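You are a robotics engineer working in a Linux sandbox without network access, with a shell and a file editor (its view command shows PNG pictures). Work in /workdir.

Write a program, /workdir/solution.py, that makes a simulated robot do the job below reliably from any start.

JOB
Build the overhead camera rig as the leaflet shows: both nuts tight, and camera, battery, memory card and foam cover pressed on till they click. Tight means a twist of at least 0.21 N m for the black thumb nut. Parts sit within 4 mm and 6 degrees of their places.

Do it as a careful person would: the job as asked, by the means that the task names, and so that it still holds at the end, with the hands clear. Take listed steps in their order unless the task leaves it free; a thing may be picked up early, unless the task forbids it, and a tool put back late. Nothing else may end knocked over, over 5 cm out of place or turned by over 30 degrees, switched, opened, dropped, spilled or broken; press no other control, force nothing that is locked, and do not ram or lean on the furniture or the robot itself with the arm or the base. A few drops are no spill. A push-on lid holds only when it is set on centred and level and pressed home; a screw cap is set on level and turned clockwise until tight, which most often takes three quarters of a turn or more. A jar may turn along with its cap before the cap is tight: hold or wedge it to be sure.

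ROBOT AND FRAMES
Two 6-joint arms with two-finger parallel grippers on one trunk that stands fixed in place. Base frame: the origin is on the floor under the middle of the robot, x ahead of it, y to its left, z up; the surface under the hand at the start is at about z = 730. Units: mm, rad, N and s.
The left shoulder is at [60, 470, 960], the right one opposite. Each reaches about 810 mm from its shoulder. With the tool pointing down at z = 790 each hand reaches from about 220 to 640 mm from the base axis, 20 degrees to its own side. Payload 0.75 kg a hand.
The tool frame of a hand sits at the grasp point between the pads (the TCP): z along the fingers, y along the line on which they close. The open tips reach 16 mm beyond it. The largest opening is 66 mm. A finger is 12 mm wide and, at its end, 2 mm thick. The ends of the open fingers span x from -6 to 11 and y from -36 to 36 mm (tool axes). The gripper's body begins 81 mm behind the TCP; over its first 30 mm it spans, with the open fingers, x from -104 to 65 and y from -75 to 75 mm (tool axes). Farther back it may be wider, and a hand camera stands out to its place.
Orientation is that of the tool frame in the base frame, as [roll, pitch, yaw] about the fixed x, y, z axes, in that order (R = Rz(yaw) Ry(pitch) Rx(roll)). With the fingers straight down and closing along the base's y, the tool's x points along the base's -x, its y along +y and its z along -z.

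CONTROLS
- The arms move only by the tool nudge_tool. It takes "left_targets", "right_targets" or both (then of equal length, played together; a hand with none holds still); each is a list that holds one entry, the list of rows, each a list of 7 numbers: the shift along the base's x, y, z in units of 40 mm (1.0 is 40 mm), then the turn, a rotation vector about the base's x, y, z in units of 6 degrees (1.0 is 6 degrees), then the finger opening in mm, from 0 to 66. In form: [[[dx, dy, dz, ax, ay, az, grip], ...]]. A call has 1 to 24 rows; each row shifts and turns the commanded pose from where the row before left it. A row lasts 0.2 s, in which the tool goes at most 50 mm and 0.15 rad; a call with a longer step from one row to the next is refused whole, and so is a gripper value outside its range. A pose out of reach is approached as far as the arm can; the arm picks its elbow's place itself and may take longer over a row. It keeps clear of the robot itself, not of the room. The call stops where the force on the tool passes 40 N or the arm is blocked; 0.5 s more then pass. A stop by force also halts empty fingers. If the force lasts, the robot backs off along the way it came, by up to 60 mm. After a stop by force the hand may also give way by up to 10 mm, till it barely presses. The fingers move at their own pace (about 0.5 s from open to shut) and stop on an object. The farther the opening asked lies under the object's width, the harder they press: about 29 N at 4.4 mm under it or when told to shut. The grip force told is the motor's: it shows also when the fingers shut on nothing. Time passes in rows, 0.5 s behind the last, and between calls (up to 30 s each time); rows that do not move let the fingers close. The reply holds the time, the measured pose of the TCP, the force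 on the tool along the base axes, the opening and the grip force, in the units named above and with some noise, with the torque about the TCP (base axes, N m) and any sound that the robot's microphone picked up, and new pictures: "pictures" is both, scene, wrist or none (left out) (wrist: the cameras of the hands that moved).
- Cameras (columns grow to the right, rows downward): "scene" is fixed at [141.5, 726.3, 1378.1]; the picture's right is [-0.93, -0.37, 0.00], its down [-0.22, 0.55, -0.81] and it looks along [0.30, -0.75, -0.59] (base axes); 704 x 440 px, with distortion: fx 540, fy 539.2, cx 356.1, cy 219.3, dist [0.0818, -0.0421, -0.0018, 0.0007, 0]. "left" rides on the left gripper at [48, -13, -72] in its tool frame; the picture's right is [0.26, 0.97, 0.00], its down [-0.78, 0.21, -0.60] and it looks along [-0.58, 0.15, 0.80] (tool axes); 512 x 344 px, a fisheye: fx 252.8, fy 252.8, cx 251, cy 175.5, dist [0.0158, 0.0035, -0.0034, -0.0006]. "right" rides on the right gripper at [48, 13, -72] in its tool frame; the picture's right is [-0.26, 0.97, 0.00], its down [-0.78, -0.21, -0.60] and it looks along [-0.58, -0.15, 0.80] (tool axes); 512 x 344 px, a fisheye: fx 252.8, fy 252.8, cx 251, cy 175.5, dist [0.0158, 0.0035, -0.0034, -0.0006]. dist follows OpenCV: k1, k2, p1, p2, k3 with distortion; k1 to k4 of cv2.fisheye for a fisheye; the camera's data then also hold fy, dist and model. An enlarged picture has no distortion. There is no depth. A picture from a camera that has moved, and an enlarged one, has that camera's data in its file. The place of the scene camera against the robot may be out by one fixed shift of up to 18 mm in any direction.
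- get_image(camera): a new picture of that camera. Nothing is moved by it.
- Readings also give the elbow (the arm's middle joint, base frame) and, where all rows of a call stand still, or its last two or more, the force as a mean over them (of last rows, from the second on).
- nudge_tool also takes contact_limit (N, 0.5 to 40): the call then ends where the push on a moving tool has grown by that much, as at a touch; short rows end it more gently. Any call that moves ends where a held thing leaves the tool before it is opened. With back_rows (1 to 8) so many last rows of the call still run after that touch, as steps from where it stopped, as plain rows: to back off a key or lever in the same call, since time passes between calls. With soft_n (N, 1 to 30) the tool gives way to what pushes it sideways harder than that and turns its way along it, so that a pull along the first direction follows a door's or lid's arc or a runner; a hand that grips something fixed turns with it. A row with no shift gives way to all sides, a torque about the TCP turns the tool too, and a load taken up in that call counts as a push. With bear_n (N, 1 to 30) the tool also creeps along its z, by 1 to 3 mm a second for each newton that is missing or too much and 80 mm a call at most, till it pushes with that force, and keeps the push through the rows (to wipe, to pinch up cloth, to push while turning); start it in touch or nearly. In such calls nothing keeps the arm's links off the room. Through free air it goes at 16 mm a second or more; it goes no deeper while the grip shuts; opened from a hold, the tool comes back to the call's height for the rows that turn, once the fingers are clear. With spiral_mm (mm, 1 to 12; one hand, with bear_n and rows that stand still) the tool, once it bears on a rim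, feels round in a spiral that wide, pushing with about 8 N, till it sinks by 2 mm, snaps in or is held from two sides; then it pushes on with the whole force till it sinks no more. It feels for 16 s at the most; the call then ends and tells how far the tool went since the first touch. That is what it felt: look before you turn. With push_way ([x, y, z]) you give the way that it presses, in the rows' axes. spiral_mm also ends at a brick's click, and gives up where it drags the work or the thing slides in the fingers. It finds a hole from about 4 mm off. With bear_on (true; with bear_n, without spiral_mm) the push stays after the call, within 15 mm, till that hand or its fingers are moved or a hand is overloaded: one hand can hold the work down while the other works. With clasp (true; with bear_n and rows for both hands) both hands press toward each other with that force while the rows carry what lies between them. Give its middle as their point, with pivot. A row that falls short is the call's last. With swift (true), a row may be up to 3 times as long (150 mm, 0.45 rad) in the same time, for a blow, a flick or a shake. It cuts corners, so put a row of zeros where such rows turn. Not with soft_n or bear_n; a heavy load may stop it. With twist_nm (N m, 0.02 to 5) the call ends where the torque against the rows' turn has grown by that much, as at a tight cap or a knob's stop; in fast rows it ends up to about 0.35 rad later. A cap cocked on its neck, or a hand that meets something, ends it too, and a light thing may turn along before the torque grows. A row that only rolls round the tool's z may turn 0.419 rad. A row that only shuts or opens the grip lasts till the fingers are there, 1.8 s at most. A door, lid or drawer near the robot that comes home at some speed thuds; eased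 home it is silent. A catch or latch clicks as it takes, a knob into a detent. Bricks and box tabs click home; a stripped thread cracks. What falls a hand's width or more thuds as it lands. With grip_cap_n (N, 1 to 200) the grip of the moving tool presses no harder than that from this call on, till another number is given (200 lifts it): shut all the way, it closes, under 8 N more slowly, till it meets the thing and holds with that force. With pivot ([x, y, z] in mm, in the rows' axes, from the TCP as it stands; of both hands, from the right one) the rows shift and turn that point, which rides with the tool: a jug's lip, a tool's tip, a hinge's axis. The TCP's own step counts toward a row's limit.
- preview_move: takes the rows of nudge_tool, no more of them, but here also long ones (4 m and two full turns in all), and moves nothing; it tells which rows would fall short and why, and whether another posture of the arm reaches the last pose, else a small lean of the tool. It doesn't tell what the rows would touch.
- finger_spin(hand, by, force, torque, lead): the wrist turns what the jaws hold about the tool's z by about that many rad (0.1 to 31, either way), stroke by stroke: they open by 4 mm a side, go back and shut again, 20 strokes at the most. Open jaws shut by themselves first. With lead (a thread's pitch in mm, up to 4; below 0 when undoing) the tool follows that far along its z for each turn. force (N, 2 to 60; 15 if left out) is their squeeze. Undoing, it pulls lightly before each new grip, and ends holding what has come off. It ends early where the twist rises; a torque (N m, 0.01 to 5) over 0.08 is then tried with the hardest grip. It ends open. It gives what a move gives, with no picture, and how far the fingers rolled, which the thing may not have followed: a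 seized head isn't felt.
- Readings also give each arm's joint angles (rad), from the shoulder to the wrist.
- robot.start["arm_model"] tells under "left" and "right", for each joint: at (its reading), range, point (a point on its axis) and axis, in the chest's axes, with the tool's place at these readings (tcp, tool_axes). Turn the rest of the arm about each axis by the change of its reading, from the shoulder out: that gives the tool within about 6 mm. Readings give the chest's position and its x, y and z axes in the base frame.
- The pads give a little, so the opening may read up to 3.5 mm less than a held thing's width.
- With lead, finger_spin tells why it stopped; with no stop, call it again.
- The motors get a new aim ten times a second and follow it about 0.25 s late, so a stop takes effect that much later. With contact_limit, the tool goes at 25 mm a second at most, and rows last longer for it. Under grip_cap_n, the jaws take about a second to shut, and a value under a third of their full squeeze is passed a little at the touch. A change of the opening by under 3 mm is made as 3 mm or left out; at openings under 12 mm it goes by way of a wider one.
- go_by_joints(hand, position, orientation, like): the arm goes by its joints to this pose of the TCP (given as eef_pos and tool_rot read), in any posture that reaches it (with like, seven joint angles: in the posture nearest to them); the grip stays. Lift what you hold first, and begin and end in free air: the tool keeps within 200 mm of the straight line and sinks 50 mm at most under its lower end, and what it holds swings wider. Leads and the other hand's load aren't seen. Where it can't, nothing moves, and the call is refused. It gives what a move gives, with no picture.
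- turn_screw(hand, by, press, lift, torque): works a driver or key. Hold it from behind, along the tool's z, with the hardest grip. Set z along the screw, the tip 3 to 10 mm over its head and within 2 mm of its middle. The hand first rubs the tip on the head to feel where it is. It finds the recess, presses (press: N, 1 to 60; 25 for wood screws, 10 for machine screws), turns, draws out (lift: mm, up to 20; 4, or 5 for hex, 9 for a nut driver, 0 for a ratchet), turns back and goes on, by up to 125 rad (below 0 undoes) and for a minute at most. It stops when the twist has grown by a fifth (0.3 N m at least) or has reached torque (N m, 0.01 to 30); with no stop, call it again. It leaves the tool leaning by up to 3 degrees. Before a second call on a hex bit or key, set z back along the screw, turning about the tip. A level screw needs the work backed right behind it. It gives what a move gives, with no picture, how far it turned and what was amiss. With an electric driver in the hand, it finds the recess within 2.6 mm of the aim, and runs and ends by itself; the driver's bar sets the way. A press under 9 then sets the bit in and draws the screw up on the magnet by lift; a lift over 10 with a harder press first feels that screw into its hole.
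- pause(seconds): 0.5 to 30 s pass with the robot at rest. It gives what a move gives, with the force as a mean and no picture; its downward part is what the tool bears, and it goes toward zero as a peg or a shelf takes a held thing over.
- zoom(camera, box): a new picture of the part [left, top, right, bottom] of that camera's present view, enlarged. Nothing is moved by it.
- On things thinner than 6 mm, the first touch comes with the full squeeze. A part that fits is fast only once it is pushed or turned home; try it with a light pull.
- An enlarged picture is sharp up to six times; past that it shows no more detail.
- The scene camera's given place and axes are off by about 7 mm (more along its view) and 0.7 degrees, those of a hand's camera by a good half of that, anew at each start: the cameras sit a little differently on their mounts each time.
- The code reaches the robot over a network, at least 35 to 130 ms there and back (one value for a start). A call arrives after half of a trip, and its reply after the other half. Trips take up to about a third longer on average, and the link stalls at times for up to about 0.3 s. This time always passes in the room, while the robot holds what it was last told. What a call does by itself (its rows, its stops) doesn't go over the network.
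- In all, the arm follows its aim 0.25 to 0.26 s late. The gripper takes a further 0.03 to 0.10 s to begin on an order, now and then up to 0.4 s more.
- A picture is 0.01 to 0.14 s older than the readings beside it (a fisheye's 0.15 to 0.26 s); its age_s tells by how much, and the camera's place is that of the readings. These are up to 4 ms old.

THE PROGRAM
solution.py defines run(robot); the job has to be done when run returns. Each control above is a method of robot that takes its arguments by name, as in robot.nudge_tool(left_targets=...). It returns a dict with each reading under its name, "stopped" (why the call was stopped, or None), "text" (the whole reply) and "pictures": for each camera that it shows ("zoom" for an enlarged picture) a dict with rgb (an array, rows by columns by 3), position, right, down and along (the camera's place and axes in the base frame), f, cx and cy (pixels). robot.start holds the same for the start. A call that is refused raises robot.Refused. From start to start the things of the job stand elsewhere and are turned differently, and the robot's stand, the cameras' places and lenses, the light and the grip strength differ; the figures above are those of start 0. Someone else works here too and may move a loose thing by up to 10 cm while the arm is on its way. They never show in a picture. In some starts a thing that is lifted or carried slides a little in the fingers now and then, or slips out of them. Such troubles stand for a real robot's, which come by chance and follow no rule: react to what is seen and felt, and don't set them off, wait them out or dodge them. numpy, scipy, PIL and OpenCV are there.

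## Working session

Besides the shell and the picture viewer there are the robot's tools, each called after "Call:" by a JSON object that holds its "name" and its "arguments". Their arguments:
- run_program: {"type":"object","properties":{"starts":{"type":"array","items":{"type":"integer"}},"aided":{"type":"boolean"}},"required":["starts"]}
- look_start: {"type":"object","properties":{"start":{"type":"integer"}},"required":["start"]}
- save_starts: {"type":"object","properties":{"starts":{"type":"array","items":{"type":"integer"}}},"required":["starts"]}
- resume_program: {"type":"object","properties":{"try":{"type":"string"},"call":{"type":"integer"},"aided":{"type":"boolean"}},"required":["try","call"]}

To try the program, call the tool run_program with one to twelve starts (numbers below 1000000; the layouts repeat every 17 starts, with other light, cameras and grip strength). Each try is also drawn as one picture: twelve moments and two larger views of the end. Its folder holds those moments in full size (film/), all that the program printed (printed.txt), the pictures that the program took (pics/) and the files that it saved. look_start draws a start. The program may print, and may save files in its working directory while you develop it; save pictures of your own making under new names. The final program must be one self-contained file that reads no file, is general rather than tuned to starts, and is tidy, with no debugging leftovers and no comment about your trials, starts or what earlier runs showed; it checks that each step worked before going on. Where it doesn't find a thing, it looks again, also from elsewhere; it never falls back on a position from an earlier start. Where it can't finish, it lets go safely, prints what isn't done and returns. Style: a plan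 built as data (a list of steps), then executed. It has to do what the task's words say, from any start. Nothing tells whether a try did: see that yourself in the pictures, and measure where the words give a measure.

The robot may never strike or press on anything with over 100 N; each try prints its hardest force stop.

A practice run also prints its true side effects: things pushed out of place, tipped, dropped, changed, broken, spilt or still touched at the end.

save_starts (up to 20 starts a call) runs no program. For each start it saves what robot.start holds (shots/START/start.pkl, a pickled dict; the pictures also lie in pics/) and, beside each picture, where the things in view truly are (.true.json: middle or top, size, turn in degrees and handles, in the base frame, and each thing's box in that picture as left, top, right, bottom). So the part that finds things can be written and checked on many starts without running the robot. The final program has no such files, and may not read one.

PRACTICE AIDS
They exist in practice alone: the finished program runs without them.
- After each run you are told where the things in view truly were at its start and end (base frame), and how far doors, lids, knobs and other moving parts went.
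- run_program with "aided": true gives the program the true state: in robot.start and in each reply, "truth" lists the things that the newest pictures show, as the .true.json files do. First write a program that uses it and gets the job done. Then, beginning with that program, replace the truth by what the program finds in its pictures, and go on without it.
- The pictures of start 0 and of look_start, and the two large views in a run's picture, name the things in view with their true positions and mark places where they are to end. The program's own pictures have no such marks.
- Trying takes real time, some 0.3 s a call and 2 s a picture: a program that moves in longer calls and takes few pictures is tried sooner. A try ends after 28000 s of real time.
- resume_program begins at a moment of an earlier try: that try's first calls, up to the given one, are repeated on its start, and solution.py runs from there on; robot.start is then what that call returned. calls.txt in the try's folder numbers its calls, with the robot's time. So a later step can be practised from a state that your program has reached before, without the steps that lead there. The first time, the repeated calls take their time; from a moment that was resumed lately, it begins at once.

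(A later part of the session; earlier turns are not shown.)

```bash
cd /workdir && cat src/g_cell.py src/h_look.py src/i_route.py
```

```text
# ---------------------------------------------------------------- moving

class Trouble(Exception):
    """Something did not go as planned; the step is to be tried again from a fresh look."""


class Stopped(Trouble):
    """The robot cut a move short."""


class Lost(Exception):
    """The job cannot go on."""


class Robot:
    """The two arms and the things on the table, and the calls that move the arms."""

    def __init__(self, robot):
        self.robot, self.belief = robot, Belief()
        self.hands = [Hand(self.belief, side, robot.start) for side in ('left', 'right')]
        self.left, self.right = self.hands
        self.things, self.heard = [], ''

    def other(self, hand):
        return self.right if hand is self.left else self.left

    def take(self, reply):
        for hand in self.hands:
            hand.read(reply)
        self.heard += ' '.join(line for line in reply['text'].splitlines() if line.startswith(('sound', 'heard')))
        return reply

    def play(self, aims, hold=0, **limits):
        """Command the poses of each hand, one a row, and then keep still for some rows."""
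        count = max(map(len, aims.values()))
        tracks = {hand: [hand.aim, *poses] for hand, poses in aims.items()}
        tracks = {hand: track + track[-1:] * (count + 1 - len(track)) for hand, track in tracks.items()}
        rows = []
        for k in range(count):
            steps = np.array([gap(track[k], track[k + 1]) for track in tracks.values()])
            pieces = int(max(norm(steps[:, :3], 1).max() / 49, norm(steps[:, 3:], 1).max() / 0.148)) + 1
            rows += [steps / pieces] * pieces
        rows = np.array(rows + [np.zeros((len(aims), 6))] * hold)
        rows = np.round(rows / np.r_[[40] * 3, [np.radians(6)] * 3], 7)
        for first in range(0, len(rows), 24):
            reply = self.take(self.robot.nudge_tool(**limits, **{
                hand.side + '_targets': [[[*map(float, row), float(hand.grip)] for row in rows[first:first + 24, i]]]
                for i, hand in enumerate(aims)}))
            if reply['stopped']:
                for hand in aims:
                    self.anchor(hand)
                raise Stopped(reply['stopped'])
        for hand, track in tracks.items():
            hand.aim = track[-1]

    def drive(self, paths, hold=1):
        """Long moves through free air: each hand follows its joint readings, one a row."""
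        for hand in paths:
            if hand.adrift:
                self.anchor(hand)
        self.play({hand: hand.commands(qs, hand.q) for hand, qs in paths.items()}, hold)
        for hand, qs in paths.items():
            if norm(gap(hand.T, hand.frames(qs[-1])[-1])[:3]) > 30 or np.abs(hand.q - qs[-1]).max() > 0.3:
                hand.adrift = True
                raise Trouble('the %s arm did not get where it was sent' % hand.side)
            hand.learn(qs[max(len(qs) - 4, 0)])

    def anchor(self, hand):
        """Give the arm an absolute command to stay where it stands, so that its commanded pose is known."""
        hand.way = np.zeros(6)
        hand.aim = hand.command(hand.q)
        try:
            self.take(self.robot.go_by_joints(hand=hand.side, position=hand.aim[:3, 3].tolist(), like=hand.joints,
                                              orientation=Rotation.from_matrix(hand.aim[:3, :3]).as_euler('xyz').tolist()))
            hand.adrift = False
        except self.robot.Refused:
            hand.adrift = True

    def glide(self, goals, pace=15.0, free=True):
        """Short straight moves to true tool poses."""
        before = {hand: hand.q for hand in goals}
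        self.play({hand: hand.commands(hand.line(goal, pace), hand.q) for hand, goal in goals.items()})
        for hand in goals if free else ():
            hand.learn(before[hand])

    def lead(self, hand, start, goals, pace=8.0, push=None, **limits):
        """Command straight moves on from the posture start, whatever holds the hand back; gives the posture aimed at."""
        qs = []
        for goal in goals:
            qs += hand.line(goal, pace, qs[-1] if qs else start)
        self.play({hand: hand.commands(qs, start, push)}, **limits)
        return qs[-1]

    def set_grip(self, hand, opening, rows=2):
        hand.grip = float(np.clip(opening, 0, WIDEST))
        self.play({hand: []}, rows)


# ---------------------------------------------------------------- looking

GOOD_FIT = 0.45


class Watcher(Robot):
    """Takes pictures with the hands' cameras and fits the things' shapes to them."""

    def add(self, name, kind):
        self.things.append(Thing(self.belief, name, kind))
        return self.things[-1]

    def snap(self, hand, points=None, margin=12):
        """An enlarged picture that holds the given points of the base frame; without points, the widest one."""
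        low, high = np.zeros(2), hand.view_size
        if points is not None:
            pixels = np.clip(hand.pixels(carry(inv(hand.camera.T), points)), low, high)
            low, high = pixels.min(0) - margin, pixels.max(0) + margin
        size = int(np.clip((high - low).max(), 70, hand.view_size[1] - 4))
        left, top = np.clip((low + high - size) / 2, 1, hand.view_size - size - 1).astype(int).tolist()
        view = self.robot.zoom(camera=hand.side, box=[left, top, left + size, top + size])['pictures']['zoom']
        hand.read_view(view)
        return Picture(view)

    def screen(self, picture, hand, thing):
        """Tell the picture what may hide the thing."""
        blocks = [t.blocks for t in self.things if t.known and t is not thing and t.kind is not BOARD]
        blocks += [carry(h.T, finger_blocks(h.opening, 1.2)) for h in self.hands] + [self.other(hand).blocks[8:]]
        blocks = carry(inv(hand.camera.T), np.concatenate(blocks))
        picture.screens = blocks[:, BLOCK_FACES].reshape(-1, 3, 3)
        return blocks

    def accept(self, hand, thing, fit):
        """Take a fit into the belief, the less sharply the farther the belief may still have to move."""
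        middle = fit.points.mean(0)
        size = 2.5 * np.sqrt(fit.points.var(0).sum())
        surprise = gap(inv(hand.camera.T) @ thing.T, fit.T)
        J = self.belief.jacobian(hand.camera, thing.centre) if isinstance(thing, Thing) else np.zeros((6, len(self.belief.P)))
        mm, rad = np.sqrt(np.diag(J @ self.belief.P @ J.T).reshape(2, 3).sum(1))
        ray = np.r_[unit(middle), 0, 0, 0] * norm(middle) * 0.3 / size
        blur = np.outer(ray, ray) + spread_of(pose(fit.T[:3, 3]), 0.12 + 0.02 * norm(surprise[:3]) + 1.5 * mm * rad,
                                              np.degrees(0.2 / size + 0.03 * norm(surprise[3:]) + 1.5 * rad ** 2), middle)
        self.belief.update(thing, hand.camera, fit.T, fit.information, fit.pull, blur)

    def match(self, hand, picture, thing):
        """Fit the thing near where it is believed to be; None if too little of it would show."""
        self.screen(picture, hand, thing)
        prior = inv(hand.camera.T) @ thing.T
        if len(picture.outline(thing.kind.shape, prior, 60)) < 25:
            return None
        spread = self.belief.spread(thing, hand.camera)
        spread += spread_of(prior, 0.4, 0.3, carry(prior, thing.kind.shape.centre))
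        fit = picture.fit(thing.kind.shape, prior, 2 * spread)
        off = gap(prior, fit.T)
        return Fit(prior) if len(fit.points) < 20 or off @ np.linalg.solve(spread, off) > 45 else fit

    def sight(self, hand, picture, thing):
        """True if the thing is seen near where it is believed to be, False if it is missing, None if it would not show."""
        fit = self.match(hand, picture, thing)
        if fit is not None and fit.score > GOOD_FIT:
            self.accept(hand, thing, fit)
        return fit and bool(fit.score > GOOD_FIT)

    def look(self, hand, things, points=None, also=()):
        """Take a picture of the things, or of the given points, and sight each of them in it."""
        if points is None:
            points = np.concatenate([thing.blocks.reshape(-1, 3) for thing in things])
        picture = self.snap(hand, points)
        for thing in also:
            self.sight(hand, picture, thing)
        return [self.sight(hand, picture, thing) for thing in things]

    def check_mount(self, hand):
        """Find how the camera sits on the gripper from a picture of the fingers."""
        shape = finger_shape(hand.opening)
        picture = self.snap(hand, carry(hand.T, shape.corners), 25)
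        fit = picture.fit(shape, inv(hand.camera.local), 2 * self.belief.spread(hand, hand.camera))
        if fit.score > GOOD_FIT:
            self.accept(hand, hand, fit)
        return fit.score > GOOD_FIT


# ---------------------------------------------------------------- getting about

TABLE_Z, BOARD_Z = 730.0, 742.0
ROOM = np.array([span(-500, 1500, -1200, 1200, 600, TABLE_Z)]
                + [block(150, 150, 700, 900, 60, s * 470) for s in SIDES] + [span(-300, 175, -390, 390, 700, 852)])
UNSEEN = np.array([span(230, 850, -620, 560, 700, 975)])
# In the board's frame: what stands round it (the leaflet, the cupboard and the cloth).
ROUND_BOARD = np.array([np.r_[rect(190, 440, -12, 345), rect(60, 440, 310, 410)], span(-260, 700, -900, -660, -12, 1200),
                        span(60, 300, 400, 640, -12, 45)])
TRAVEL_ROOM = (22.0, 11.0)


class Traveller(Watcher):
    """Finds ways round the things, and places to look from."""

    def __init__(self, robot):
        super().__init__(robot)
        self.board = self.add('board', BOARD)
        self.board.put(None, shift(490, 0, BOARD_Z), (80, 80, 1.5), (0.15, 0.15, 3))
        self.surveyed = False
        self.chance = np.random.default_rng(1)

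    def obstacles(self, without=(), arm=None):
        """The blocks of the room and of the things not held, and those of one arm with its load."""
        blocks = [ROOM, carry(self.board.T, ROUND_BOARD) if self.surveyed else UNSEEN]
        blocks += [t.blocks for t in self.things
                   if t.known and t not in without and not any(t is hand.holds for hand in self.hands)]
        if arm is not None:
            blocks.append(arm.blocks_at(arm.q, arm.opening, arm.load if arm.holds not in without else NO_BLOCKS)[0])
        return np.concatenate(blocks)

    def waypoint(self, hand, ends, tree):
        """A random posture to head for: one high over the table, or one that backs off from a posture of the tree."""
        chance = self.chance
        if chance.random() < 0.4:
            q = ends[0] + chance.random() * (ends[1] - ends[0]) + chance.normal((0, -0.5, 0.15, 0, 0, 0), 0.3)
        else:
            q = tree[chance.integers(len(tree))]
            T = hand.frames(q)[-1] @ shift(z=-chance.uniform(0, 80))
            inward = chance.uniform(-0.05, 0.25) * (hand.shoulder - T[:3, 3])
            q = nearest(hand.angles(moved(T, chance.normal(np.r_[inward + (0, 0, 40), 0, 0, 0], [40] * 3 + [0.2] * 3))), q)
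        return np.clip(q, LOWEST, HIGHEST)

    def connect(self, hand, ends, advance):
        """Grow a tree of postures from each end till they meet; gives the chain from one end to the other."""
        trees, parents = [[q] for q in ends], [[None], [None]]

        def grow(side, target):
            k = int(np.argmin(apart(np.array(trees[side]), target)))
            q = advance(trees[side][k], target)
            if q is target or apart(q, trees[side][k]) > 5:
                trees[side].append(q)
                parents[side].append(k)
                return q

        def branch(side):
            k = len(trees[side]) - 1
            while k is not None:
                yield trees[side][k]
                k = parents[side][k]

        for side in (0, 1) * 350:
            q = grow(side, self.waypoint(hand, ends, trees[side]))
            if q is not None and grow(1 - side, q) is q:
                return list(branch(0))[::-1] + list(branch(1))[1:]
        return None

    def shorten(self, chain, advance):
        """Cut the corners of a chain of postures where there is room."""
        for _ in range(25 if len(chain) > 2 else 0):
            i, j = sorted(self.chance.choice(len(chain) - 1, 2, replace=False))
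            a, b = (chain[k] + self.chance.random() * (chain[k + 1] - chain[k]) for k in (i, j))
            if advance(a, b) is b:
                chain = chain[:i + 1] + [a, b] + chain[j + 1:]
        kept = [0]
        while kept[-1] < len(chain) - 1:
            k = kept[-1]
            kept.append(next((j for j in range(len(chain) - 1, k + 1, -1) if advance(chain[k], chain[j]) is chain[j]), k + 1))
        return [chain[k] for k in kept]

    def route(self, hand, goal):
        """Joint readings, one a row, of a free way to the goal, the slower the tighter it is; None if none is found."""
        fixed, ends = self.obstacles(arm=self.other(hand)), np.array([hand.q, goal])
        opening = hand.opening if hand.holds else max(hand.opening, hand.grip)

        def room(qs):
            return clearance(hand.blocks_at(qs, opening, hand.load), fixed)

        def advance(a, b):
            """How far the arm gets on the straight way from a to b."""
            qs = np.linspace(a, b, int(apart(a, b) / 15) + 2)
            for k in range(1, len(qs), 16):
                wanted = (at_ends + margin / 200 * apart(qs[k:k + 16, None], ends)).min(1)
                free = room(qs[k:k + 16]) >= np.minimum(wanted, margin)
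                if not free.all():
                    return qs[k - 1 + np.argmin(free)]
            return b

        at_ends = np.minimum(0.7 * room(ends), room(ends) - 1)
        for margin in TRAVEL_ROOM:
            chain = [hand.q, goal] if advance(hand.q, goal) is goal else self.connect(hand, ends, advance)
            if chain is not None:
                chain, pace = self.shorten(chain, advance), margin * (1.5 if hand.holds else 2)
                qs = [q for a, b in zip(chain, chain[1:]) for q in hand.sweep(a, b, pace)]
                return qs[:-1] + [0.3 * ([hand.q] + qs)[-2] + 0.7 * goal, goal]
        return None

    def travel(self, hand, goal):
        """Go to a posture, after the other arm has made way if it has to."""
        other = self.other(hand)
        crowded = clearance(hand.blocks_at(goal, WIDEST, hand.load), other.blocks)[0] < 15
        if crowded and not other.holds:
            self.park(other)
        path = self.route(hand, goal)
        if path is None and not other.holds:
            self.park(other)
            path = self.route(hand, goal)
        if path is None:
            raise Trouble('no free way for the %s arm' % hand.side)
        self.drive({hand: path})

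    def park(self, hand):
        goal = hand.angles(shift(270, 400 * hand.sign, 1090) @ DOWN)[0]
        if apart(hand.q, goal) > 60:
            path = self.route(hand, goal)
            if path is None:
                raise Trouble('no free way to park the %s arm' % hand.side)
            self.drive({hand: path}, hold=0)

    def viewpoint(self, hand, target, distance, wish, ignore=(), avoid=NO_BLOCKS):
        """A posture from which the hand's camera has a clear view of the target from about that distance.
        wish gives a cost for camera poses; the ignored things may be in the view's way."""
        around, down, roll, far = (a.ravel() for a in np.meshgrid(
            np.arange(-180, 180, 20), (8, 20, 35, 50, 65, 80), np.arange(-180, 180, 30), (0.85, 1, 1.25, 1.6, 2.1)))
        cameras = (pose(target) @ turn('z', around) @ turn('y', 90 + down) @ shift(z=-distance * far)
                   @ turn('z', roll) @ turn('x', -10))
        qs = hand.angles(cameras @ inv(hand.camera.local))
        cost = strain(qs) + apart(qs, hand.q) / 500 + (wish(cameras) + 3 * np.abs(np.log(far)))[:, None]
        order = np.argsort(cost, None)[:min(np.isfinite(cost).sum(), 900)]
        fixed = np.concatenate([self.obstacles(arm=self.other(hand) if self.other(hand).holds else None), avoid])
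        screens = [t.blocks for t in self.things if t.known and t not in ignore and t.kind is not BOARD]
        screens = np.concatenate(screens + [self.other(hand).blocks if self.other(hand).holds else NO_BLOCKS])
        probes = target + np.array([(0, 0, 0), (9, 0, 5), (-9, 0, 5), (0, 9, 5), (0, -9, 5)])
        for first in range(0, len(order), 30):
            chunk = order[first:first + 30]
            room = clearance(hand.blocks_at(qs.reshape(-1, 6)[chunk], WIDEST, hand.load), fixed)
            for k in chunk[room > 25]:
                seen_from = inv(cameras[k // 2])
                if not hidden(carry(seen_from, probes), carry(seen_from, screens)[:, BLOCK_FACES].reshape(-1, 3, 3)).any():
                    return qs.reshape(-1, 6)[k]
        return None


def facing(direction, weight=3.0):
    """A wish for cameras that look in this direction."""
    return lambda cameras: weight * norm(cameras[:, :3, 2] - unit(direction), 1)
```

```bash
cd /workdir && cat src/j_find.py src/k_plan.py
```

```text
# ---------------------------------------------------------------- finding things

HALF_BOARD = BOARD.size[:2] / 2
BRIDGE_ON_BOARD = shift(-95, 0, 14)
SEARCHED = np.array([span(-200, 270, -520, 520, -12, 40)])
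SURE_FIT = 0.55
# For the left hand, and mirrored for the right: a place on the board, the way to look at it, and from how far.
SURVEY = [((0, 0), (1, -0.5, -2), 380), ((40, 0), (0, -1, -1.5), 380), ((20, 100), (1, 0, -1), 400),
          ((-110, 200), (0, 0, -1), 330), ((20, 330), (0.5, 0, -1), 330)]
SEARCH_SPOTS = np.array([(x, y) for y in (380, -380, 190, -190, 0) for x in (-110, 80)], float)


def laid(kind, T):
    """A pose on the board's plane let down on the board, on the table or across the edge; and whether it is level."""
    centre, corners = carry(T, kind.shape.centre)[:2], carry(T, kind.blocks).reshape(-1, 3)
    i = np.argmax(np.abs(centre) - HALF_BOARD)
    outward = np.eye(3)[i] * np.sign(centre[i])
    beyond = corners[corners[:, 2] < corners[:, 2].min() + 2] @ outward - HALF_BOARD[i]
    over = abs(centre[i]) - HALF_BOARD[i]
    if over < 0:
        return T, over < -8
    if beyond.min() > 0:
        return shift(z=TABLE_Z - BOARD_Z) @ T, beyond.min() > 4
    edge = pose(outward * HALF_BOARD[i])
    tip = rotation(np.cross((0, 0, 1), outward) * np.arcsin((BOARD_Z - TABLE_Z) / max(beyond.max(), 30)))
    return edge @ pose(R=tip) @ inv(edge) @ T, False


class Finder(Traveller):
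    """Searches pictures for things whose places are not known."""

    def __init__(self, robot):
        super().__init__(robot)
        self.bridge, self.foot = [self.add(name, kind) for name, kind in LOOSE][:2]

    def lay(self, thing, T, mm):
        """Believe that the thing lies within so many mm of this pose on the board's plane."""
        T, level = laid(thing.kind, T)
        T = self.board.T @ T
        thing.put(None, T, (mm, mm, 0.4 if level else 5), (0.25, 0.25, mm) if level else (6, 6, mm),
                  axes=SAME, about=carry(T, thing.kind.shape.centre))

    def patches(self, hand, picture, thing):
        """How well each pixel has the thing's colour, and which pixels show the table where nothing known stands."""
        view = inv(hand.camera.T) @ self.board.T
        free = ~picture.cover(self.screen(picture, hand, thing), 3)
        if self.surveyed:
            free &= picture.cover(carry(view, SEARCHED)) & ~picture.cover(carry(view, ROUND_BOARD[::2]))
        return picture.tint(thing.kind.colour) * free, free

    def guesses(self, hand, picture, thing, rests):
        """Poses on the board's plane at which the thing's outline fits a patch of its colour, the best first."""
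        kind, view = thing.kind, inv(hand.camera.T) @ self.board.T
        eye, tint = inv(view), self.patches(hand, picture, thing)[0]

        def under(pixel, T):
            ray = eye[:3, :3] @ picture.rays(pixel)
            centre = carry(laid(kind, T)[0], kind.shape.centre)
            return shift(*(eye[:3, 3] + ray * (centre[2] - eye[2, 3]) / min(ray[2], -0.1) - centre)[:2]) @ T

        scale = picture.f * -eye[2, 2] / eye[2, 3]
        density = cv2.GaussianBlur(cv2.resize(tint, None, fx=0.25, fy=0.25, interpolation=cv2.INTER_AREA),
                                   (0, 0), max(scale * np.sort(kind.size)[1] / 13, 1))
        peaks = np.argwhere((density > 0.25) & (density >= cv2.dilate(density, np.ones((7, 7)))))
        peaks = peaks[np.argsort(-density[peaks[:, 0], peaks[:, 1]])[:5], ::-1] * 4.0 + 1.5
        found = []
        for peak, rest in itertools.product(peaks, rests):
            period = 360 / len(kind.alike) if abs(rest[2, 2]) > 0.9 else 360
            count = int(period / 360 * 0.6 * scale * norm((rest[:3, :3] @ kind.size)[:2])) + 1
            for yaw in np.arange(count) * period / count:
                T = under(peak, under(peak, turn('z', yaw) @ rest))
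                for score, seen in picture.slide(kind.shape, view @ laid(kind, T)[0], scale * (0.3 * kind.size.max() + 5), 1):
                    found.append((score, under(picture.project(carry(seen, kind.shape.centre)), T)))
        best = []
        for score, T in sorted(found, key=lambda guess: -guess[0]):
            if len(best) < 6 and score > 0.25 and all(norm(gap(T, other) * (1, 1, 1, 30, 30, 30)) > 12 for other in best):
                best.append(T)
        return best

    def judge(self, hand, picture, thing, guesses):
        """Fit the thing from each guess: how well edges and colour agree, the guess and the fit, the best first."""
        shape, (tint, free) = thing.kind.shape, self.patches(hand, picture, thing)
        judged = []
        for T, start in guesses:
            self.lay(thing, T, 6)
            prior = inv(hand.camera.T) @ thing.T
            fit = picture.settle(shape, prior if start is None else start, prior, self.belief.spread(thing, hand.camera), 8)
            inner = picture.cover(carry(fit.T, shape.triangles))
            near, far = (cv2.dilate(inner.astype(np.uint8), None, iterations=n) > 0 for n in (3, 8))
            shown = (inner & free).sum() / (inner.sum() + 1) * picture.inside(picture.project(carry(fit.T, shape.points))).mean()
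            if shown > 0.6:
                colour = tint[inner & free].mean() - tint[far & ~near].mean()
                judged.append((fit.score + 0.3 * (colour + shown - 1.7) - 0.04 * (T[2, 2] < 0.9), T, fit))
        return sorted(judged, key=lambda entry: -entry[0])

    def search(self, hand, picture, thing, tumbled):
        """Look for the thing all over a wide picture, and make sure of it in an enlarged one."""
        rests = thing.kind.rests if tumbled else thing.kind.rests[:1]
        judged = self.judge(hand, picture, thing, [(T, None) for T in self.guesses(hand, picture, thing, rests)])
        if not judged or judged[0][0] < SURE_FIT - 0.1:
            return False
        place = judged[0][2].T
        close = self.snap(hand, carry(hand.camera.T @ place, thing.kind.shape.corners))
        judged = self.judge(hand, close, thing, [(T, fit.T) for worth, T, fit in judged[:4] if worth > judged[0][0] - 0.2])
        if not judged or judged[0][0] < SURE_FIT:
            return False
        self.lay(thing, judged[0][1], 60)
        self.accept(hand, thing, judged[0][2])
        thing.known, thing.sightings = True, thing.sightings + 1
        return True

    def lay_out_kit(self):
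        """The bridge's props tell where the board is, and the board where to look for the racks."""
        T = upright(self.bridge.T) @ inv(BRIDGE_ON_BOARD)
        self.board.put(None, shift(z=BOARD_Z - T[2, 3]) @ T, (4, 4, 0.3), (0.1, 0.1, 1))
        self.board.known = self.surveyed = True
        for name, kind, place, contents in RACKS:
            rack = self.add(name, kind)
            rack.put(self.board, self.board.T @ place, (5, 5, 0.3), (0.2, 0.2, 2))
            rack.known = True
            for part_name, part_kind, slot in contents:
                part = self.add(part_name, part_kind)
                part.put(rack, rack.T @ slot, (0.6, 0.6, 0.5), (0.8, 0.8, 1.5))
                part.known = True

    def scan(self, hand, target, direction, distance, wanted=None, tumbled=False):
        """Take a wide picture of a place: sight the known things in it, and search it for the others."""
        q = self.viewpoint(hand, target, distance, facing(direction), self.things)
        if q is None:
            return
        self.travel(hand, q)
        picture = self.snap(hand)
        for thing in self.things:
            if thing.known and not any(thing.rides_on(h) for h in self.hands):
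                thing.sightings += bool(self.sight(hand, picture, thing))
        absent = set()
        for thing in self.things if wanted is None else wanted:
            if not (thing.known or thing.kind in absent) and (self.surveyed or thing is self.bridge):
                if not self.search(hand, picture, thing, tumbled or thing.kind is FOAM):
                    absent.add(thing.kind)
                elif not self.surveyed:
                    self.lay_out_kit()
                    self.sight(hand, picture, self.board)

    def survey(self):
        """Calibrate the arms on the big parts, and find everything else."""
        for hand in self.hands:
            self.set_grip(hand, 24, 3)
            self.check_mount(hand)
            hand.grip = WIDEST
        for k, ((x, y), (dx, dy, dz), distance) in enumerate(SURVEY):
            for hand in self.hands:
                self.scan(hand, carry(self.board.T, (x, y * hand.sign, 0)), (dx, dy * hand.sign, dz), distance,
                          None if k > 1 else [self.bridge, self.foot])
        for thing in self.things:
            if thing.kind.colour == 'brown' and not thing.sightings:
                thing.known = False
        for thing in self.things:
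            self.find(thing)

    def find(self, thing):
        """Search for a thing from ever other places, first round where it was last believed to be."""
        last = carry(inv(self.board.T), thing.centre)[:2] if thing.sightings else None
        for tumbled in (thing.sightings > 0, True, True):
            spots = sorted(SEARCH_SPOTS, key=lambda spot: 0 if last is None else norm(spot - last))
            for x, y in ([] if last is None else [np.clip(last, -HALF_BOARD, HALF_BOARD)] * 2) + spots:
                if thing.known:
                    return
                hand = self.left if y > 0 else self.right
                hand = self.other(hand) if hand.holds else hand
                direction = (*self.chance.uniform(-0.5, 0.5, 2) + (0.4, -0.3 * hand.sign), -1)
                self.scan(hand, carry(self.board.T, (x, y, 0)), direction, 300, tumbled=tumbled)
        if not thing.known:
            raise Lost('the %s is nowhere to be seen' % thing.name)


# ---------------------------------------------------------------- choosing how to grip

APPROACH = 42.0
FINGER_ROOM = 8.0
REGRASP = 2.5

# A hand that holds a thing by a grasp. T is the thing's pose, turned to suit the grasp; q holds the
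# postures at the stations, and before is the same hold where the thing was earlier.
Hold = namedtuple('Hold', 'cost hand grasp width T q before', defaults=[None] * 6)
NO_HOLD = Hold(np.inf)


def cheapest(holds):
    return min(holds, key=lambda hold: hold.cost, default=NO_HOLD)


def opening_for(width):
    return min(width + 2 * FINGER_ROOM, WIDEST)


def lift_for(thing):
    return 25.0 if thing.parent is None else thing.lift


def stations(tools, rise):
    """The tool's poses on the way up from a grasp, and last the one from which it comes in or to which it backs off."""
    heights = np.linspace(0, rise, int(rise / 30) + 2)
    return np.stack([shift(z=h) @ tools for h in heights] + [tools @ shift(z=-APPROACH / 2), tools @ shift(z=-APPROACH)], -3)


class Planner(Finder):
    """Chooses grasps that serve both where a thing lies and where it goes, with a regrasp between if need be."""

    def grasps(self, hand, thing):
        """The holds, not yet placed anywhere, that leave the thing itself clear of the gripper."""
        kind = thing.kind
        holds = []
        for width in np.unique(kind.widths):
            k = np.flatnonzero(kind.widths == width)
            tool = np.concatenate([finger_blocks(width + 4), hand.body])
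            room = np.min([clearance(spread_blocks(kind.grasps[k] @ shift(z=-back), tool), kind.blocks) for back in (0, 20, 40)], 0)
            holds += [Hold(kind.costs[i], hand, kind.grasps[i], width) for i in k[room > 1]]
        return holds

    def reach(self, hand, tools, rise):
        """The postures along the stations of each tool pose, for either bend of the wrist, and their strain."""
        qs = hand.angles(stations(tools, rise)).swapaxes(-2, -3)
        cost = strain(qs)
        cost = 0.5 * (cost.max(-1) + cost[..., 0])
        cost[np.abs(qs - qs[..., :1, :]).max((-1, -2)) > 1.3] = np.inf
        lowest = (tools[..., 2, :3] @ hand.body.reshape(-1, 3).T).min(-1) + tools[..., 2, 3]
        cost[lowest < TABLE_Z + 4] = np.inf
        return cost, qs

    def placed(self, holds, thing, T, rise, without=()):
        """Those of one hand's holds that work with the thing at the pose T, each at its best posture."""
        if not holds:
            return []
        hand, poses = holds[0].hand, T @ thing.kind.alike
        cost, qs = self.reach(hand, poses @ np.array([hold.grasp for hold in holds])[:, None], rise)
        cost, qs = cost.reshape(len(holds), -1), qs.reshape(len(holds), -1, *qs.shape[-2:])
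        widths, fixed = np.array([hold.width for hold in holds]), self.obstacles((thing, *without))
        best, choice = np.full(len(holds), np.inf), np.zeros(len(holds), int)
        for trial in np.argsort(cost, 1).T[:20]:
            pending = np.flatnonzero(cost[np.arange(len(holds)), trial] < best - 0.1)
            for width in np.unique(widths[pending]):
                k = pending[widths[pending] == width]
                blocks = hand.blocks_at(qs[k, trial[k]], opening_for(width))
                room = np.minimum(clearance(blocks[:, :8], fixed), clearance(blocks[:, 8:], fixed) / 2 - 1)
                room = room.reshape(len(k), -1).min(1)
                total = np.where(room > 1, cost[k, trial[k]] + 3 / np.maximum(room, 1) - 3 / 14, np.inf)
                choice[k] = np.where(total < best[k], trial[k], choice[k])
                best[k] = np.minimum(best[k], total)
        return [hold._replace(cost=hold.cost + best[i], T=poses[choice[i] // 2], q=qs[i, choice[i]], before=hold)
                for i, hold in enumerate(holds) if np.isfinite(best[i])]

    def swing(self, hold, q, without):
        """The turns about its upright axis, in degrees, between which the hand can go with the thing, from the posture q."""
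        hand, angles = hold.hand, np.arange(-90, 91, 6)
        qs = hand.angles(hold.T @ turn('z', angles) @ hold.grasp)[:, int(q[4] < 0)]
        blocks, fixed = hand.blocks_at(qs, opening_for(hold.width)), self.obstacles(without)
        free = (strain(qs) < 4) & (clearance(blocks[:, :8], fixed) > 1) & (clearance(blocks[:, 8:], fixed) > 10)
        free[1:] &= np.abs(np.diff(qs, axis=0)).max(1) < 0.3
        return (max(angles[~free & (angles > 0)].min(initial=96) - 6, 0), min(angles[~free & (angles < 0)].max(initial=-96) + 6, 0))

    def seated(self, holds, thing, seat, rise, screwed):
        """The holds that work at the seat; for what is screwed on, the shorter their strokes the more they cost."""
        holds = self.placed(holds, thing, seat, rise)
        if screwed:
            holds = [hold._replace(cost=hold.cost + (90 / (np.ptp(self.swing(hold, hold.q[0], [thing])) + 1)) ** 2) for hold in holds]
        return holds

    def hopes(self, holds, thing, poses):
        """For each pose of the thing a lower bound of the cost of any of one hand's holds there."""
        if not holds:
            return np.full(len(poses), np.inf)
        alike = thing.kind.alike[::max(len(thing.kind.alike) // 8, 1)]
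        tools = poses[:, None, None] @ alike[:, None] @ np.array([hold.grasp for hold in holds])
        return (strain(holds[0].hand.angles(tools)).min(-1) + [hold.cost for hold in holds]).min((1, 2))

    def spots(self, thing):
        """Upright poses on free parts of the board and of the foot's plate."""
        kind = thing.kind
        radius = norm(kind.size[:2]) / 2
        on_board = [self.board.T @ shift(x, y) for x in np.arange(-165 + radius, 150, 24) for y in np.arange(-324, 325, 36)]
        on_foot = [self.foot.T @ shift(x, y, 10) for x in (radius - 54, 0) for y in (-70, -35, 0, 35, 70)]
        places = np.array(on_board + on_foot)
        pad = np.array([block(2 * radius + 10, 2 * radius + 10, 3, 60)])
        places = places[clearance(spread_blocks(places, pad), self.obstacles([thing])) > 0]
        yaws = turn('z', np.arange(0, 360 / len(kind.alike), 30))
        return (places[:, None] @ yaws @ shift(*-kind.shape.centre[:2])).reshape(-1, 4, 4)

    def meetings(self, thing):
        """Upright poses in the air over the board, where one hand may pass the thing to the other."""
        x = self.board.T[0, 3]
        places = np.array([shift(x + dx, y, z) for dx in (-110, -50) for y in (-70, 0, 70) for z in (820, 900, 1000)])
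        yaws = turn('z', np.arange(0, 360 / len(thing.kind.alike), 22.5))
        poses = (places[:, None] @ yaws).reshape(-1, 4, 4)
        return poses[clearance(spread_blocks(poses, thing.kind.blocks), self.obstacles([thing])) > 25]

    def pairs(self, gives, takes):
        """The cheapest pair of holds by which two hands can have the thing at once."""
        def blocks(hold):
            return hold.hand.blocks_at(hold.q[[0, -2, -1]], opening_for(hold.width))

        best = (NO_HOLD, NO_HOLD)
        if not gives or not takes:
            return best
        costs, bodies = np.array([take.cost for take in takes]), np.array([blocks(take) for take in takes])
        points = np.array([(take.T @ take.grasp)[:3, 3] for take in takes])
        for give in sorted(gives, key=lambda hold: hold.cost):
            k = np.flatnonzero((give.cost + costs + 0.6 < best[0].cost + best[1].cost)
                               & (norm(points - (give.T @ give.grasp)[:3, 3], 1) > 24))
            room, body = np.full(len(k), FAR), blocks(give)
            for mine, theirs in ((0, 0), (0, 1), (1, 0), (0, 2), (2, 0)):
                room = np.minimum(room, clearance(bodies[k, theirs], body[mine]))
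                k, room = k[room > 3], room[room > 3]
            total = costs[k] + 15 / room
            if len(k) and give.cost + total.min() < best[0].cost + best[1].cost:
                best = (give, takes[k[total.argmin()]]._replace(cost=total.min()))
        return best

    def regrasp(self, thing, firsts, lasts, bound, penalty):
        """The cheapest way, under the bound, from one of the first holds to one of the last:
        the hold that leaves the thing, the one that takes it again, and whether they meet in the air."""
        firsts, lasts = ({hand: sorted((h for h in holds if h.hand is hand), key=lambda hold: hold.cost)[:90]
                          for hand in self.hands} for holds in (firsts, lasts))
        best = (NO_HOLD, NO_HOLD, False)
        for in_air in (False, True) if thing.kind.stands else (True,):
            poses = self.meetings(thing) if in_air else self.spots(thing)
            extra = penalty + (2.0 if in_air and thing.kind.stands else 0.0)
            hope = {(i, hand): self.hopes(holds[hand], thing, poses) for i, holds in enumerate((firsts, lasts)) for hand in self.hands}
            ways = [(hope[0, a][k] + hope[1, b][k] + extra, poses[k], a, b) for k in range(len(poses))
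                    for a in self.hands for b in self.hands if a is not b or not in_air]
            ways.sort(key=lambda way: way[0] + 0.6 * self.chance.random())
            fruitful = 0
            for least, T, a, b in ways[:40 if in_air else 250]:
                if least < bound - 0.1 and fruitful < 6:
                    takes = self.placed(lasts[b], thing, T, 25)
                    gives = self.placed(firsts[a], thing, T, 25) if takes else []
                    give, take = self.pairs(gives, takes) if in_air else (cheapest(gives), cheapest(takes))
                    fruitful += give.cost + take.cost < 5
                    if give.cost + take.cost + extra < bound:
                        bound, best = give.cost + take.cost + extra, (give, take, in_air)
        return bound, best

    def plan(self, thing, seat, rise, screwed, penalty):
        """The cost of bringing the thing to the seat, and the next thing to do for it: 'pick', 'insert' or
        'set down' with a hold, or 'pass' with two."""
        holder = thing.parent if thing.parent in self.hands else None
        grasps = {hand: self.grasps(hand, thing) for hand in self.hands}
        if holder:
            firsts = [Hold(0.0, holder, inv(thing.local), holder.held_width)]
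        else:
            firsts = [hold for hand in self.hands for hold in self.placed(grasps[hand], thing, thing.T, lift_for(thing))]
        direct = cheapest(hold for hand in self.hands
                          for hold in self.seated([first for first in firsts if first.hand is hand], thing, seat, rise, screwed))
        cost, give = direct.cost, NO_HOLD
        if cost > penalty + 1:
            lasts = [hold for hand in self.hands for hold in self.seated(grasps[hand], thing, seat, rise, screwed)]
            cost, (give, take, in_air) = self.regrasp(thing, firsts, lasts, cost, penalty)
        if np.isinf(cost):
            return cost, None, ()
        if not holder:
            return cost, 'pick', [(direct if give is NO_HOLD else give).before]
        if give is NO_HOLD:
            return cost, 'insert', [direct]
        return (cost, 'pass', [give, take]) if in_air else (cost, 'set down', [give])
```

```bash
cd /workdir && cat src/m_skill.py src/n_fit.py
```

```text
# ---------------------------------------------------------------- taking and leaving things

# How a thing may have moved in the fingers: a swivel, give or take so many mm and degrees, and how unlikely that is.
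SLIPS = [(0, 1.2, 2.5, 0.0), (0, 4, 7, 0.05)] + [(s * a, 4, 6, 0.12) for a in (15, 30, 45, 60, 80) for s in SIDES]


def around(point, size):
    return point + block(2 * size, 2 * size, -size, size)


class Handler(Planner):
    """Picks things up, passes them from hand to hand and sets them down."""

    def lose(self, thing):
        thing.put(None, thing.T, 30, 20)
        thing.known = False

    def inspect(self, hand, thing):
        """Look at a loose thing close by; if it is not there, it counts as lost."""
        seen = self.look(hand, [thing])[0]
        if seen is False:
            thing.doubt(4, 4, about=thing.centre)
            seen = self.look(hand, [thing])[0]
        if seen is False:
            if thing.parent not in self.hands:
                self.lose(thing)
            raise Trouble('the %s is not where it was' % thing.name)

    def square_up(self, hand, local, mm, degrees):
        """What the fingers grip is square and centred between them, but may slide and swivel there by about so much."""
        tool, across = inv(local), hand.grasp[:3, 1]
        tool = pose(tool[:3, 3] - across * (across @ (tool[:3, 3] - hand.grasp[:3, 3])),
                    rotation(np.cross(tool[:3, 1], across)) @ tool[:3, :3])
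        hand.holds.put(hand, hand.T @ inv(tool), (mm, 0.35, mm), (0.5, degrees, 0.5), hand.T, hand.T[:3, 3])

    def check_hold(self, hand):
        """Make sure that the thing is still in the fingers, and find how it sits there; True if it has barely moved."""
        thing, before = hand.holds, hand.holds.local
        if not hand.gripping:
            raise Trouble('the %s has slipped out' % thing.name)
        picture, best = self.snap(hand, thing.blocks.reshape(-1, 3), 20), (GOOD_FIT - 0.1, None)
        for swivel, mm, degrees, penalty in SLIPS:
            if swivel and best[0] > 0.6:
                break
            self.square_up(hand, turn('y', swivel) @ before, mm, degrees)
            fit = self.match(hand, picture, thing)
            if fit is not None and fit.score - penalty > best[0]:
                best = fit.score - penalty, fit, (turn('y', swivel) @ before, mm, degrees)
        if best[1] is None:
            self.square_up(hand, before, 3, 5)
            raise Trouble('the %s does not show in the fingers' % thing.name)
        self.square_up(hand, *best[2])
        self.accept(hand, thing, best[1])
        return norm(gap(inv(before), inv(thing.local)) * (1, 1, 1, 40, 40, 40)) < 5

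    def approach(self, hold, thing):
        """Bring the open fingers round the thing, by sight."""
        hand, planned = hold.hand, hold.T @ hold.grasp
        grasp = hand.grasp = inv(thing.T) @ planned
        hand.grip = opening_for(hold.width)
        self.travel(hand, hold.q[-1])
        self.inspect(hand, thing)
        if norm(gap(planned, thing.T @ grasp) * (1, 1, 1, 50, 50, 50)) > 9:
            raise Trouble('the %s lies otherwise than it seemed to' % thing.name)
        hand.way_out = [planned @ shift(z=-APPROACH)]
        self.glide({hand: thing.T @ grasp @ shift(z=-26)})
        self.inspect(hand, thing)
        for _ in range(3):
            self.glide({hand: thing.T @ grasp}, 9)
            off = norm(gap(hand.T, thing.T @ grasp)[:3])
            if not 1.6 < off < 7:
                break
        if off > 3:
            raise Trouble('the fingers do not get round the %s' % thing.name)

    def shut(self, hand, thing, width):
        self.set_grip(hand, max(width - thing.kind.squeeze, 0), 4)
        if not max(width - 7, 0.3 * width) < hand.opening < width + 3:
            hand.grip = opening_for(width)
            thing.doubt(3, 4, about=thing.centre)
            raise Trouble('the fingers did not shut on the %s' % thing.name)

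    def take_over(self, hand, thing, width):
        hand.holds, hand.held_width = thing, width
        self.square_up(hand, inv(hand.T) @ thing.T, 1.2, 2.5)

    def pick(self, thing, hold):
        hand, rise = hold.hand, lift_for(thing)
        self.approach(hold, thing)
        self.shut(hand, thing, hold.width)
        if thing.parent is not None:
            thing.parent.doubt((1.5, 1.5, 0), (0, 0, 1))
        self.take_over(hand, thing, hold.width)
        hand.way_out = [shift(z=rise) @ hand.T]
        self.back_out(hand, 8)
        self.check_hold(hand)

    def back_out(self, hand, pace=12.0):
        """Leave a tight place by the way that was noted on going in."""
        while hand.way_out:
            self.glide({hand: hand.way_out.pop(0)}, pace)

    def release(self, hand):
        hand.holds = None
        self.set_grip(hand, opening_for(hand.held_width), 3)
        hand.way_out = [hand.T @ shift(z=-APPROACH)]
        self.back_out(hand)

    def bring(self, hand, q):
        self.travel(hand, q)
        if not self.check_hold(hand):
            raise Trouble('the %s has moved in the fingers' % hand.holds.name)

    def hand_over(self, thing, give, take):
        self.bring(give.hand, give.q[0])
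        T = thing.T @ inv(give.T) @ take.T
        take = take._replace(T=T, q=[nearest(take.hand.angles(T @ take.grasp @ shift(z=-APPROACH)), take.q[-1])])
        self.approach(take, thing)
        self.shut(take.hand, thing, take.width)
        take.hand.way_out = []
        self.take_over(take.hand, thing, take.width)
        self.release(give.hand)
        self.check_hold(take.hand)

    def set_down(self, thing, hold):
        hand = hold.hand
        self.bring(hand, hold.q[-3])
        goal = hold.T @ inv(thing.local)
        hand.way_out = [shift(z=25) @ goal]
        self.glide({hand: shift(z=6) @ goal})
        self.glide({hand: shift(z=-1.5) @ goal}, 4, free=False)
        thing.put(None, shift(z=hold.T[2, 3] - thing.T[2, 3]) @ upright(thing.T), (1.5, 1.5, 0.4), (0.3, 0.3, 2))
        self.release(hand)
        self.inspect(hand, thing)

    def recover(self):
        """After a trouble: note what has left the fingers, and get the hands into free air."""
        for hand in self.hands:
            if hand.holds and not hand.gripping:
                self.lose(hand.holds)
                hand.holds, hand.grip = None, opening_for(hand.held_width)
            if not hand.holds and hand.opening < hand.grip - 3:
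                self.set_grip(hand, hand.grip, 3)
            self.back_out(hand)


# ---------------------------------------------------------------- putting parts in

HOVER = 12.0
BEST_PLACE = (495, -45)
THREAD, PITCH, TIGHT = 7.0, 1.25, 0.3


def footing(bases):
    """The frame in which a part's place is given: its base, or the line from one post's top to the other's."""
    if len(bases) == 1:
        return bases[0].T
    left, right = (carry(base.T, (0, 0, POST_LENGTH)) for base in bases)
    return pose((left + right) / 2) @ turn('z', np.degrees(np.arctan2(right[0] - left[0], left[1] - right[1])))


class Seat:
    """Where a held part is to go: a pose on its bases, reached along their upright axis."""

    def __init__(self, step, bases, thing, hold):
        self.step, self.bases, self.thing, self.hand = step, bases, thing, hold.hand
        self.local = shift(z=-step.short) @ inv(footing(bases)) @ hold.T
        self.drift = np.zeros(2)
        self.ends = np.array([(0, s * POST_Y, 0) for s in SIDES] if len(bases) > 1 else [(0, 0, 0)], float)

    def pose(self, height=0.0):
        return footing(self.bases) @ shift(z=height) @ self.local

    def tool(self, height):
        return shift(*self.drift) @ self.pose(height) @ inv(self.thing.local)

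    @property
    def height(self):
        return (inv(self.pose()) @ self.thing.T)[2, 3]

    @property
    def mouths(self):
        """Where the part first meets its bases."""
        return carry(self.pose(self.step.depth), self.ends)

    def error(self):
        """How far the part's ends are off their axes, and how far it is turned, in degrees."""
        off = inv(self.pose()) @ self.thing.T
        return (norm((carry(off, self.ends) - self.ends)[:, :2], 1).max(),
                lean_of(off) if self.thing.kind.round else np.degrees(norm(rotvec(off))))


class Fitter(Handler):
    """Lines parts up by sight and slides them home by feel."""

    def __init__(self, robot):
        super().__init__(robot)
        self.built, self.last = {}, None

    def bases(self, step):
        return [self.built[name] for name in step.bases]

    def post_watch(self, seat, hold):
        """Bring the free hand's camera to see the mouth from across the holding hand's view."""
        hand, eye = seat.hand, self.other(seat.hand)
        mouth = min(seat.mouths, key=lambda point: norm(point - eye.shoulder))
        view = unit((mouth - hand.camera.T[:3, 3]) * (1, 1, 0))
        path = hand.blocks_at(hold.q, WIDEST).reshape(-1, 8, 3)
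        q = self.viewpoint(eye, mouth + (0, 0, 4), 170, lambda cameras: 1.5 * np.abs(cameras[:, :3, 2] @ view)
                           + 2 * np.abs(cameras[:, 2, 2] + 0.35), (seat.thing, *seat.bases), path)
        if q is None:
            return self.park(eye)
        eye.grip = WIDEST
        self.travel(eye, q)
        return eye

    def watch(self, seat, eye):
        """Sight the part and its bases from both hands."""
        things, seen = [seat.thing, *seat.bases], []
        for hand, mouth in itertools.product(filter(None, (seat.hand, eye)), seat.mouths):
            near = [t for t in self.things if t.built and t not in things and norm(t.centre - mouth) < 130]
            points = np.r_[around(mouth, 32), around(seat.hand.T[:3, 3], 22)]
            seen.append(self.look(hand, things + near, points))
        for thing, results in zip(things, zip(*seen)):
            if False in results and True not in results:
                thing.doubt(1.5, 1.5)
                raise Trouble('the %s is not as it was thought to be' % thing.name)

    def line_up(self, seat, eye):
        """Hold the part square over the mouth, a little above it."""
        step, seat.drift = seat.step, np.zeros(2)
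        for k, height in enumerate((7, 5, 3.5, 3, 3, 3)):
            self.glide({seat.hand: seat.tool(step.depth + height)}, 6)
            if k < 2:
                self.watch(seat, eye)
            mm, degrees = seat.error()
            if k > 0 and mm < 0.5 * step.leeway and degrees < 1:
                return

    def lowest(self, seat):
        """How low the part can be brought before the fingers, once open, would touch something."""
        hand, heights = seat.hand, np.arange(seat.step.short, -3.1, -1)
        tools = np.array([seat.tool(height) for height in heights])
        room = clearance(spread_blocks(tools, finger_blocks(opening_for(hand.held_width))), self.obstacles())
        return heights[np.minimum.accumulate(room) > 0.5].min(initial=seat.step.short)

    def wiggle(self, seat):
        """Bear lightly on the part where it sticks and move it round in a spiral; True if it sinks."""
        hand, stuck = seat.hand, seat.height
        push = np.array([0, 0, -3.5]), seat.pose(stuck)[:3, 3]
        turns = np.arange(7) * 2 * np.pi / 7
        for radius in (1.5, 2.7, 4):
            self.lead(hand, hand.q, [shift(radius * np.cos(a), radius * np.sin(a)) @ seat.tool(stuck) for a in turns]
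                      + [seat.tool(stuck)], push=push)
            if seat.height < stuck - 2:
                return True
        return False

    def slide_in(self, seat):
        """Lower the part, by small steps at the mouth, and wiggle it where it sticks; True if it gets far enough."""
        hand, step = seat.hand, seat.step
        q, height, snags = hand.q, seat.height, 0
        low = self.lowest(seat)
        enough = max(low, 0) + step.catch
        while height > low and (step.finish == 'rest' or seat.height > enough):
            height = max(height - (3.5 if height > step.depth - 10 else 20), low)
            q = self.lead(hand, q, [seat.tool(height)])
            if seat.height < step.depth - 8:
                seat.drift = 0.6 * (seat.thing.T - seat.pose(seat.height))[:2, 3]
            if seat.height > enough and (seat.height > height + 4 or height == low):
                snags += 1
                if snags > 3 or not self.wiggle(seat):
                    return False
                q, height = hand.q, seat.height
        return seat.height < enough

    def press_home(self, seat):
        """Push straight down, ever harder, till the part clicks."""
        hand, trim, calm = seat.hand, np.zeros(3), seat.hand.force * (1, 1, 0)
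        direction = unit(np.r_[0.005 * (seat.bases[0].T[:2, 3] - seat.pose()[:2, 3]), -1])
        try:
            for newtons in range(6, 32, 3):
                if 'click' in self.heard:
                    break
                q = hand.line(seat.tool(seat.height), 99)[-1]
                self.play({hand: [hand.command(q, (newtons * direction + trim, seat.thing.centre))]}, 3)
                trim += 0.4 * (newtons * direction + hand.force - 0.5 * calm) * (1, 1, 0.5)
        except Stopped:
            pass
        self.relax(hand)
        return 'click' in self.heard

    def relax(self, hand):
        """Take the load off the arm where it stands."""
        hand.way = np.zeros(6)
        self.play({hand: [hand.command(hand.q)]}, 1)

    def screw_tight(self, seat):
        """Turn the nut clockwise, stroke by stroke, till it has resisted twice running; slowly where that is to be expected."""
        hand, nut = seat.hand, seat.thing
        grasp, start, height, stops = inv(nut.local), 0, THREAD, 0
        first, last = self.swing(Hold(0, hand, hand.grasp, hand.held_width, seat.pose()), hand.q, [nut])
        shut, hand.way_out = hand.grip, []

        def arc(a, b, z, degrees, wait):
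            angles = np.r_[[a] * wait, np.linspace(a, b, int(abs(b - a) / degrees) + 2)[1:]]
            return seat.pose(z) @ turn('z', angles) @ grasp

        for stroke in range(int(12 * 360 / max(first - last, 20))):
            height = max(height - 0.9 * PITCH * (start - last) / 360, 0)
            hand.grip, end = shut, last
            try:
                self.lead(hand, hand.q, arc(start, last, height - 1.5, 2.5 if stops or height < 0.7 else 8, 3), 40, twist_nm=TIGHT)
                stops = 0
            except Stopped:
                stops, end = stops + 1, yaw_of(inv(seat.pose()) @ hand.T @ inv(grasp))
            if not hand.gripping:
                raise Trouble('the fingers did not shut on the %s' % seat.step.name)
            if stops == 2:
                return True
            grasp, start, hand.holds, hand.grip = hand.grasp, first, None, hand.held_width + 12
            nut.put(seat.bases[0], seat.pose(height), (0.3, 0.3, 1.5), 0.5)
            self.lead(hand, hand.q, arc(end, first, height, 8, 1 + 2 * stops), 40)
            hand.learn(hand.q - 2 * STILL * hand.way)
            if stroke % 6 == 0:
                self.watch(seat, None)
                height = np.clip((height + seat.height) / 2, 0, THREAD)
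        return False

    def check_seat(self, step, thing, lookers):
        """Make sure by sight that the part that was let go sits in its place."""
        bases = self.bases(step)
        seat = footing(bases) @ step.place
        pictures = [(hand, self.snap(hand, carry(seat, thing.kind.shape.corners), 20)) for hand in lookers]
        worth = {}
        for height in (0, 5, 10, 15, 21, 28):
            thing.put(bases[0], shift(z=height) @ seat, (0.6, 0.6, 1), 1.5)
            fits = filter(None, (self.match(hand, picture, thing) for hand, picture in pictures))
            worth[height] = np.mean([fit.score for fit in fits] or [0]) - 0.1 * (height > 0)
        height = max(worth, key=worth.get)
        thing.put(bases[0], shift(z=height) @ seat, (0.6, 0.6, 1), 1.5)
        for hand, picture in pictures:
            for seen in (thing, *bases):
                self.sight(hand, picture, seen)
        return worth

    def insert(self, step, thing, hold):
        hand = hold.hand
        seat = Seat(step, self.bases(step), thing, hold)
        self.bring(hand, hold.q[-3])
        eye = self.post_watch(seat, hold)
        self.watch(seat, eye)
        for _ in range(5):
            self.line_up(seat, eye)
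            hand.way_out, self.heard = [seat.tool(step.depth + HOVER)], ''
            done = self.slide_in(seat) and (step.finish != 'click' or self.press_home(seat))
            self.unsettle(seat.bases)
            if done:
                break
            self.back_out(hand)
            self.check_hold(hand)
            self.watch(seat, eye)
        else:
            raise Trouble('the %s does not go in' % thing.name)
        if step.finish == 'screw':
            eye = self.park(self.other(hand))
            if not self.screw_tight(seat):
                raise Trouble('the %s does not get tight' % step.name)
        thing.put(seat.bases[0], footing(seat.bases) @ step.place, (0.6, 0.6, 4), 1.5)
        thing.name, thing.built = step.name, True
        self.built[step.name] = thing
        self.release(hand)
        self.unsettle(seat.bases)
        self.check_seat(step, thing, list(filter(None, (hand, eye))))

    def unsettle(self, bases):
        """A touch may have shifted the bases in their own seats, and the foot on the board."""
        self.foot.doubt((1, 1, 0), (0, 0, 0.4))
        for base in bases:
            while base is not self.foot:
                base.doubt((0.3, 0.3, 0), (0.5, 0.5, 0.8))
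                base = base.parent

    def mount(self, step):
        """Bring a part of the step's kind to its place, regrasping it as often as it takes."""
        for moves in range(8):
            spare = [t for t in self.things if t.kind is step.kind and not t.built]
            held = [t for t in spare if t.parent in self.hands]
            for thing in spare:
                self.find(thing)
            seat = shift(z=step.short) @ footing(self.bases(step)) @ step.place
            best = (np.inf,)
            for thing in held or sorted(spare, key=lambda t: (t is not self.last, -t.centre[1])):
                best = min(best, (*self.plan(thing, seat, step.depth + HOVER - step.short, step.finish == 'screw', REGRASP + moves), thing),
                           key=lambda plan: plan[0])
                if best[0] < 9:
                    break
            if np.isinf(best[0]):
                raise Trouble('no way is seen to bring the %s to its place' % step.name)
            _, action, holds, self.last = best
            if action == 'insert':
                return self.insert(step, self.last, *holds)
            {'pick': self.pick, 'pass': self.hand_over, 'set down': self.set_down}[action](self.last, *holds)

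    def draw_foot(self):
        """Draw the foot, by both its sockets, some way toward the place that the arms reach best."""
        foot = self.foot
        if abs(yaw_of(foot.T)) > 90:
            foot.put(None, foot.T @ turn('z', 180), (2, 2, 0.4), (0.2, 0.2, 0.5))
        self.built['foot'], foot.built = foot, True
        shifts = np.array([shift(-r * np.cos(a), -r * np.sin(a)) for r in (20, 30, 40) for a in np.radians([0, 15, 30, 45])])
        room = clearance(spread_blocks(shifts @ foot.T, FOOT.blocks + (0, 0, 2)), self.obstacles([foot, self.board]))
        gain = norm(foot.T[:2, 3] - BEST_PLACE) - norm((shifts @ foot.T)[:, :2, 3] - BEST_PLACE, 1) - 99 * (room < 8)
        if gain.max() < 15:
            return
        move, holds = shifts[gain.argmax()], []
        for hand in self.hands:
            own = [hold for hold in self.placed(self.grasps(hand, foot), foot, foot.T, 0)
                   if (inv(foot.T) @ hold.T @ hold.grasp)[1, 3] * hand.sign > 0]
            holds.append(cheapest(self.placed(own, foot, move @ foot.T, 0)).before)
        if None in holds:
            return
        for hold in holds:
            self.approach(hold, foot)
        for hold in holds:
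            self.shut(hold.hand, foot, hold.width)
        starts = [hand.T for hand in self.hands]
        self.glide({hand: shift(z=2) @ move @ hand.T for hand in self.hands}, 5, free=False)
        went = np.mean([hand.T[:2, 3] - T[:2, 3] for hand, T in zip(self.hands, starts)], 0)
        foot.local = shift(*went) @ foot.local
        foot.doubt((3, 3, 0), (0, 0, 1))
        for hand in self.hands:
            hand.held_width = 36
            self.release(hand)
        for hand in self.hands:
            self.look(hand, [foot])
```

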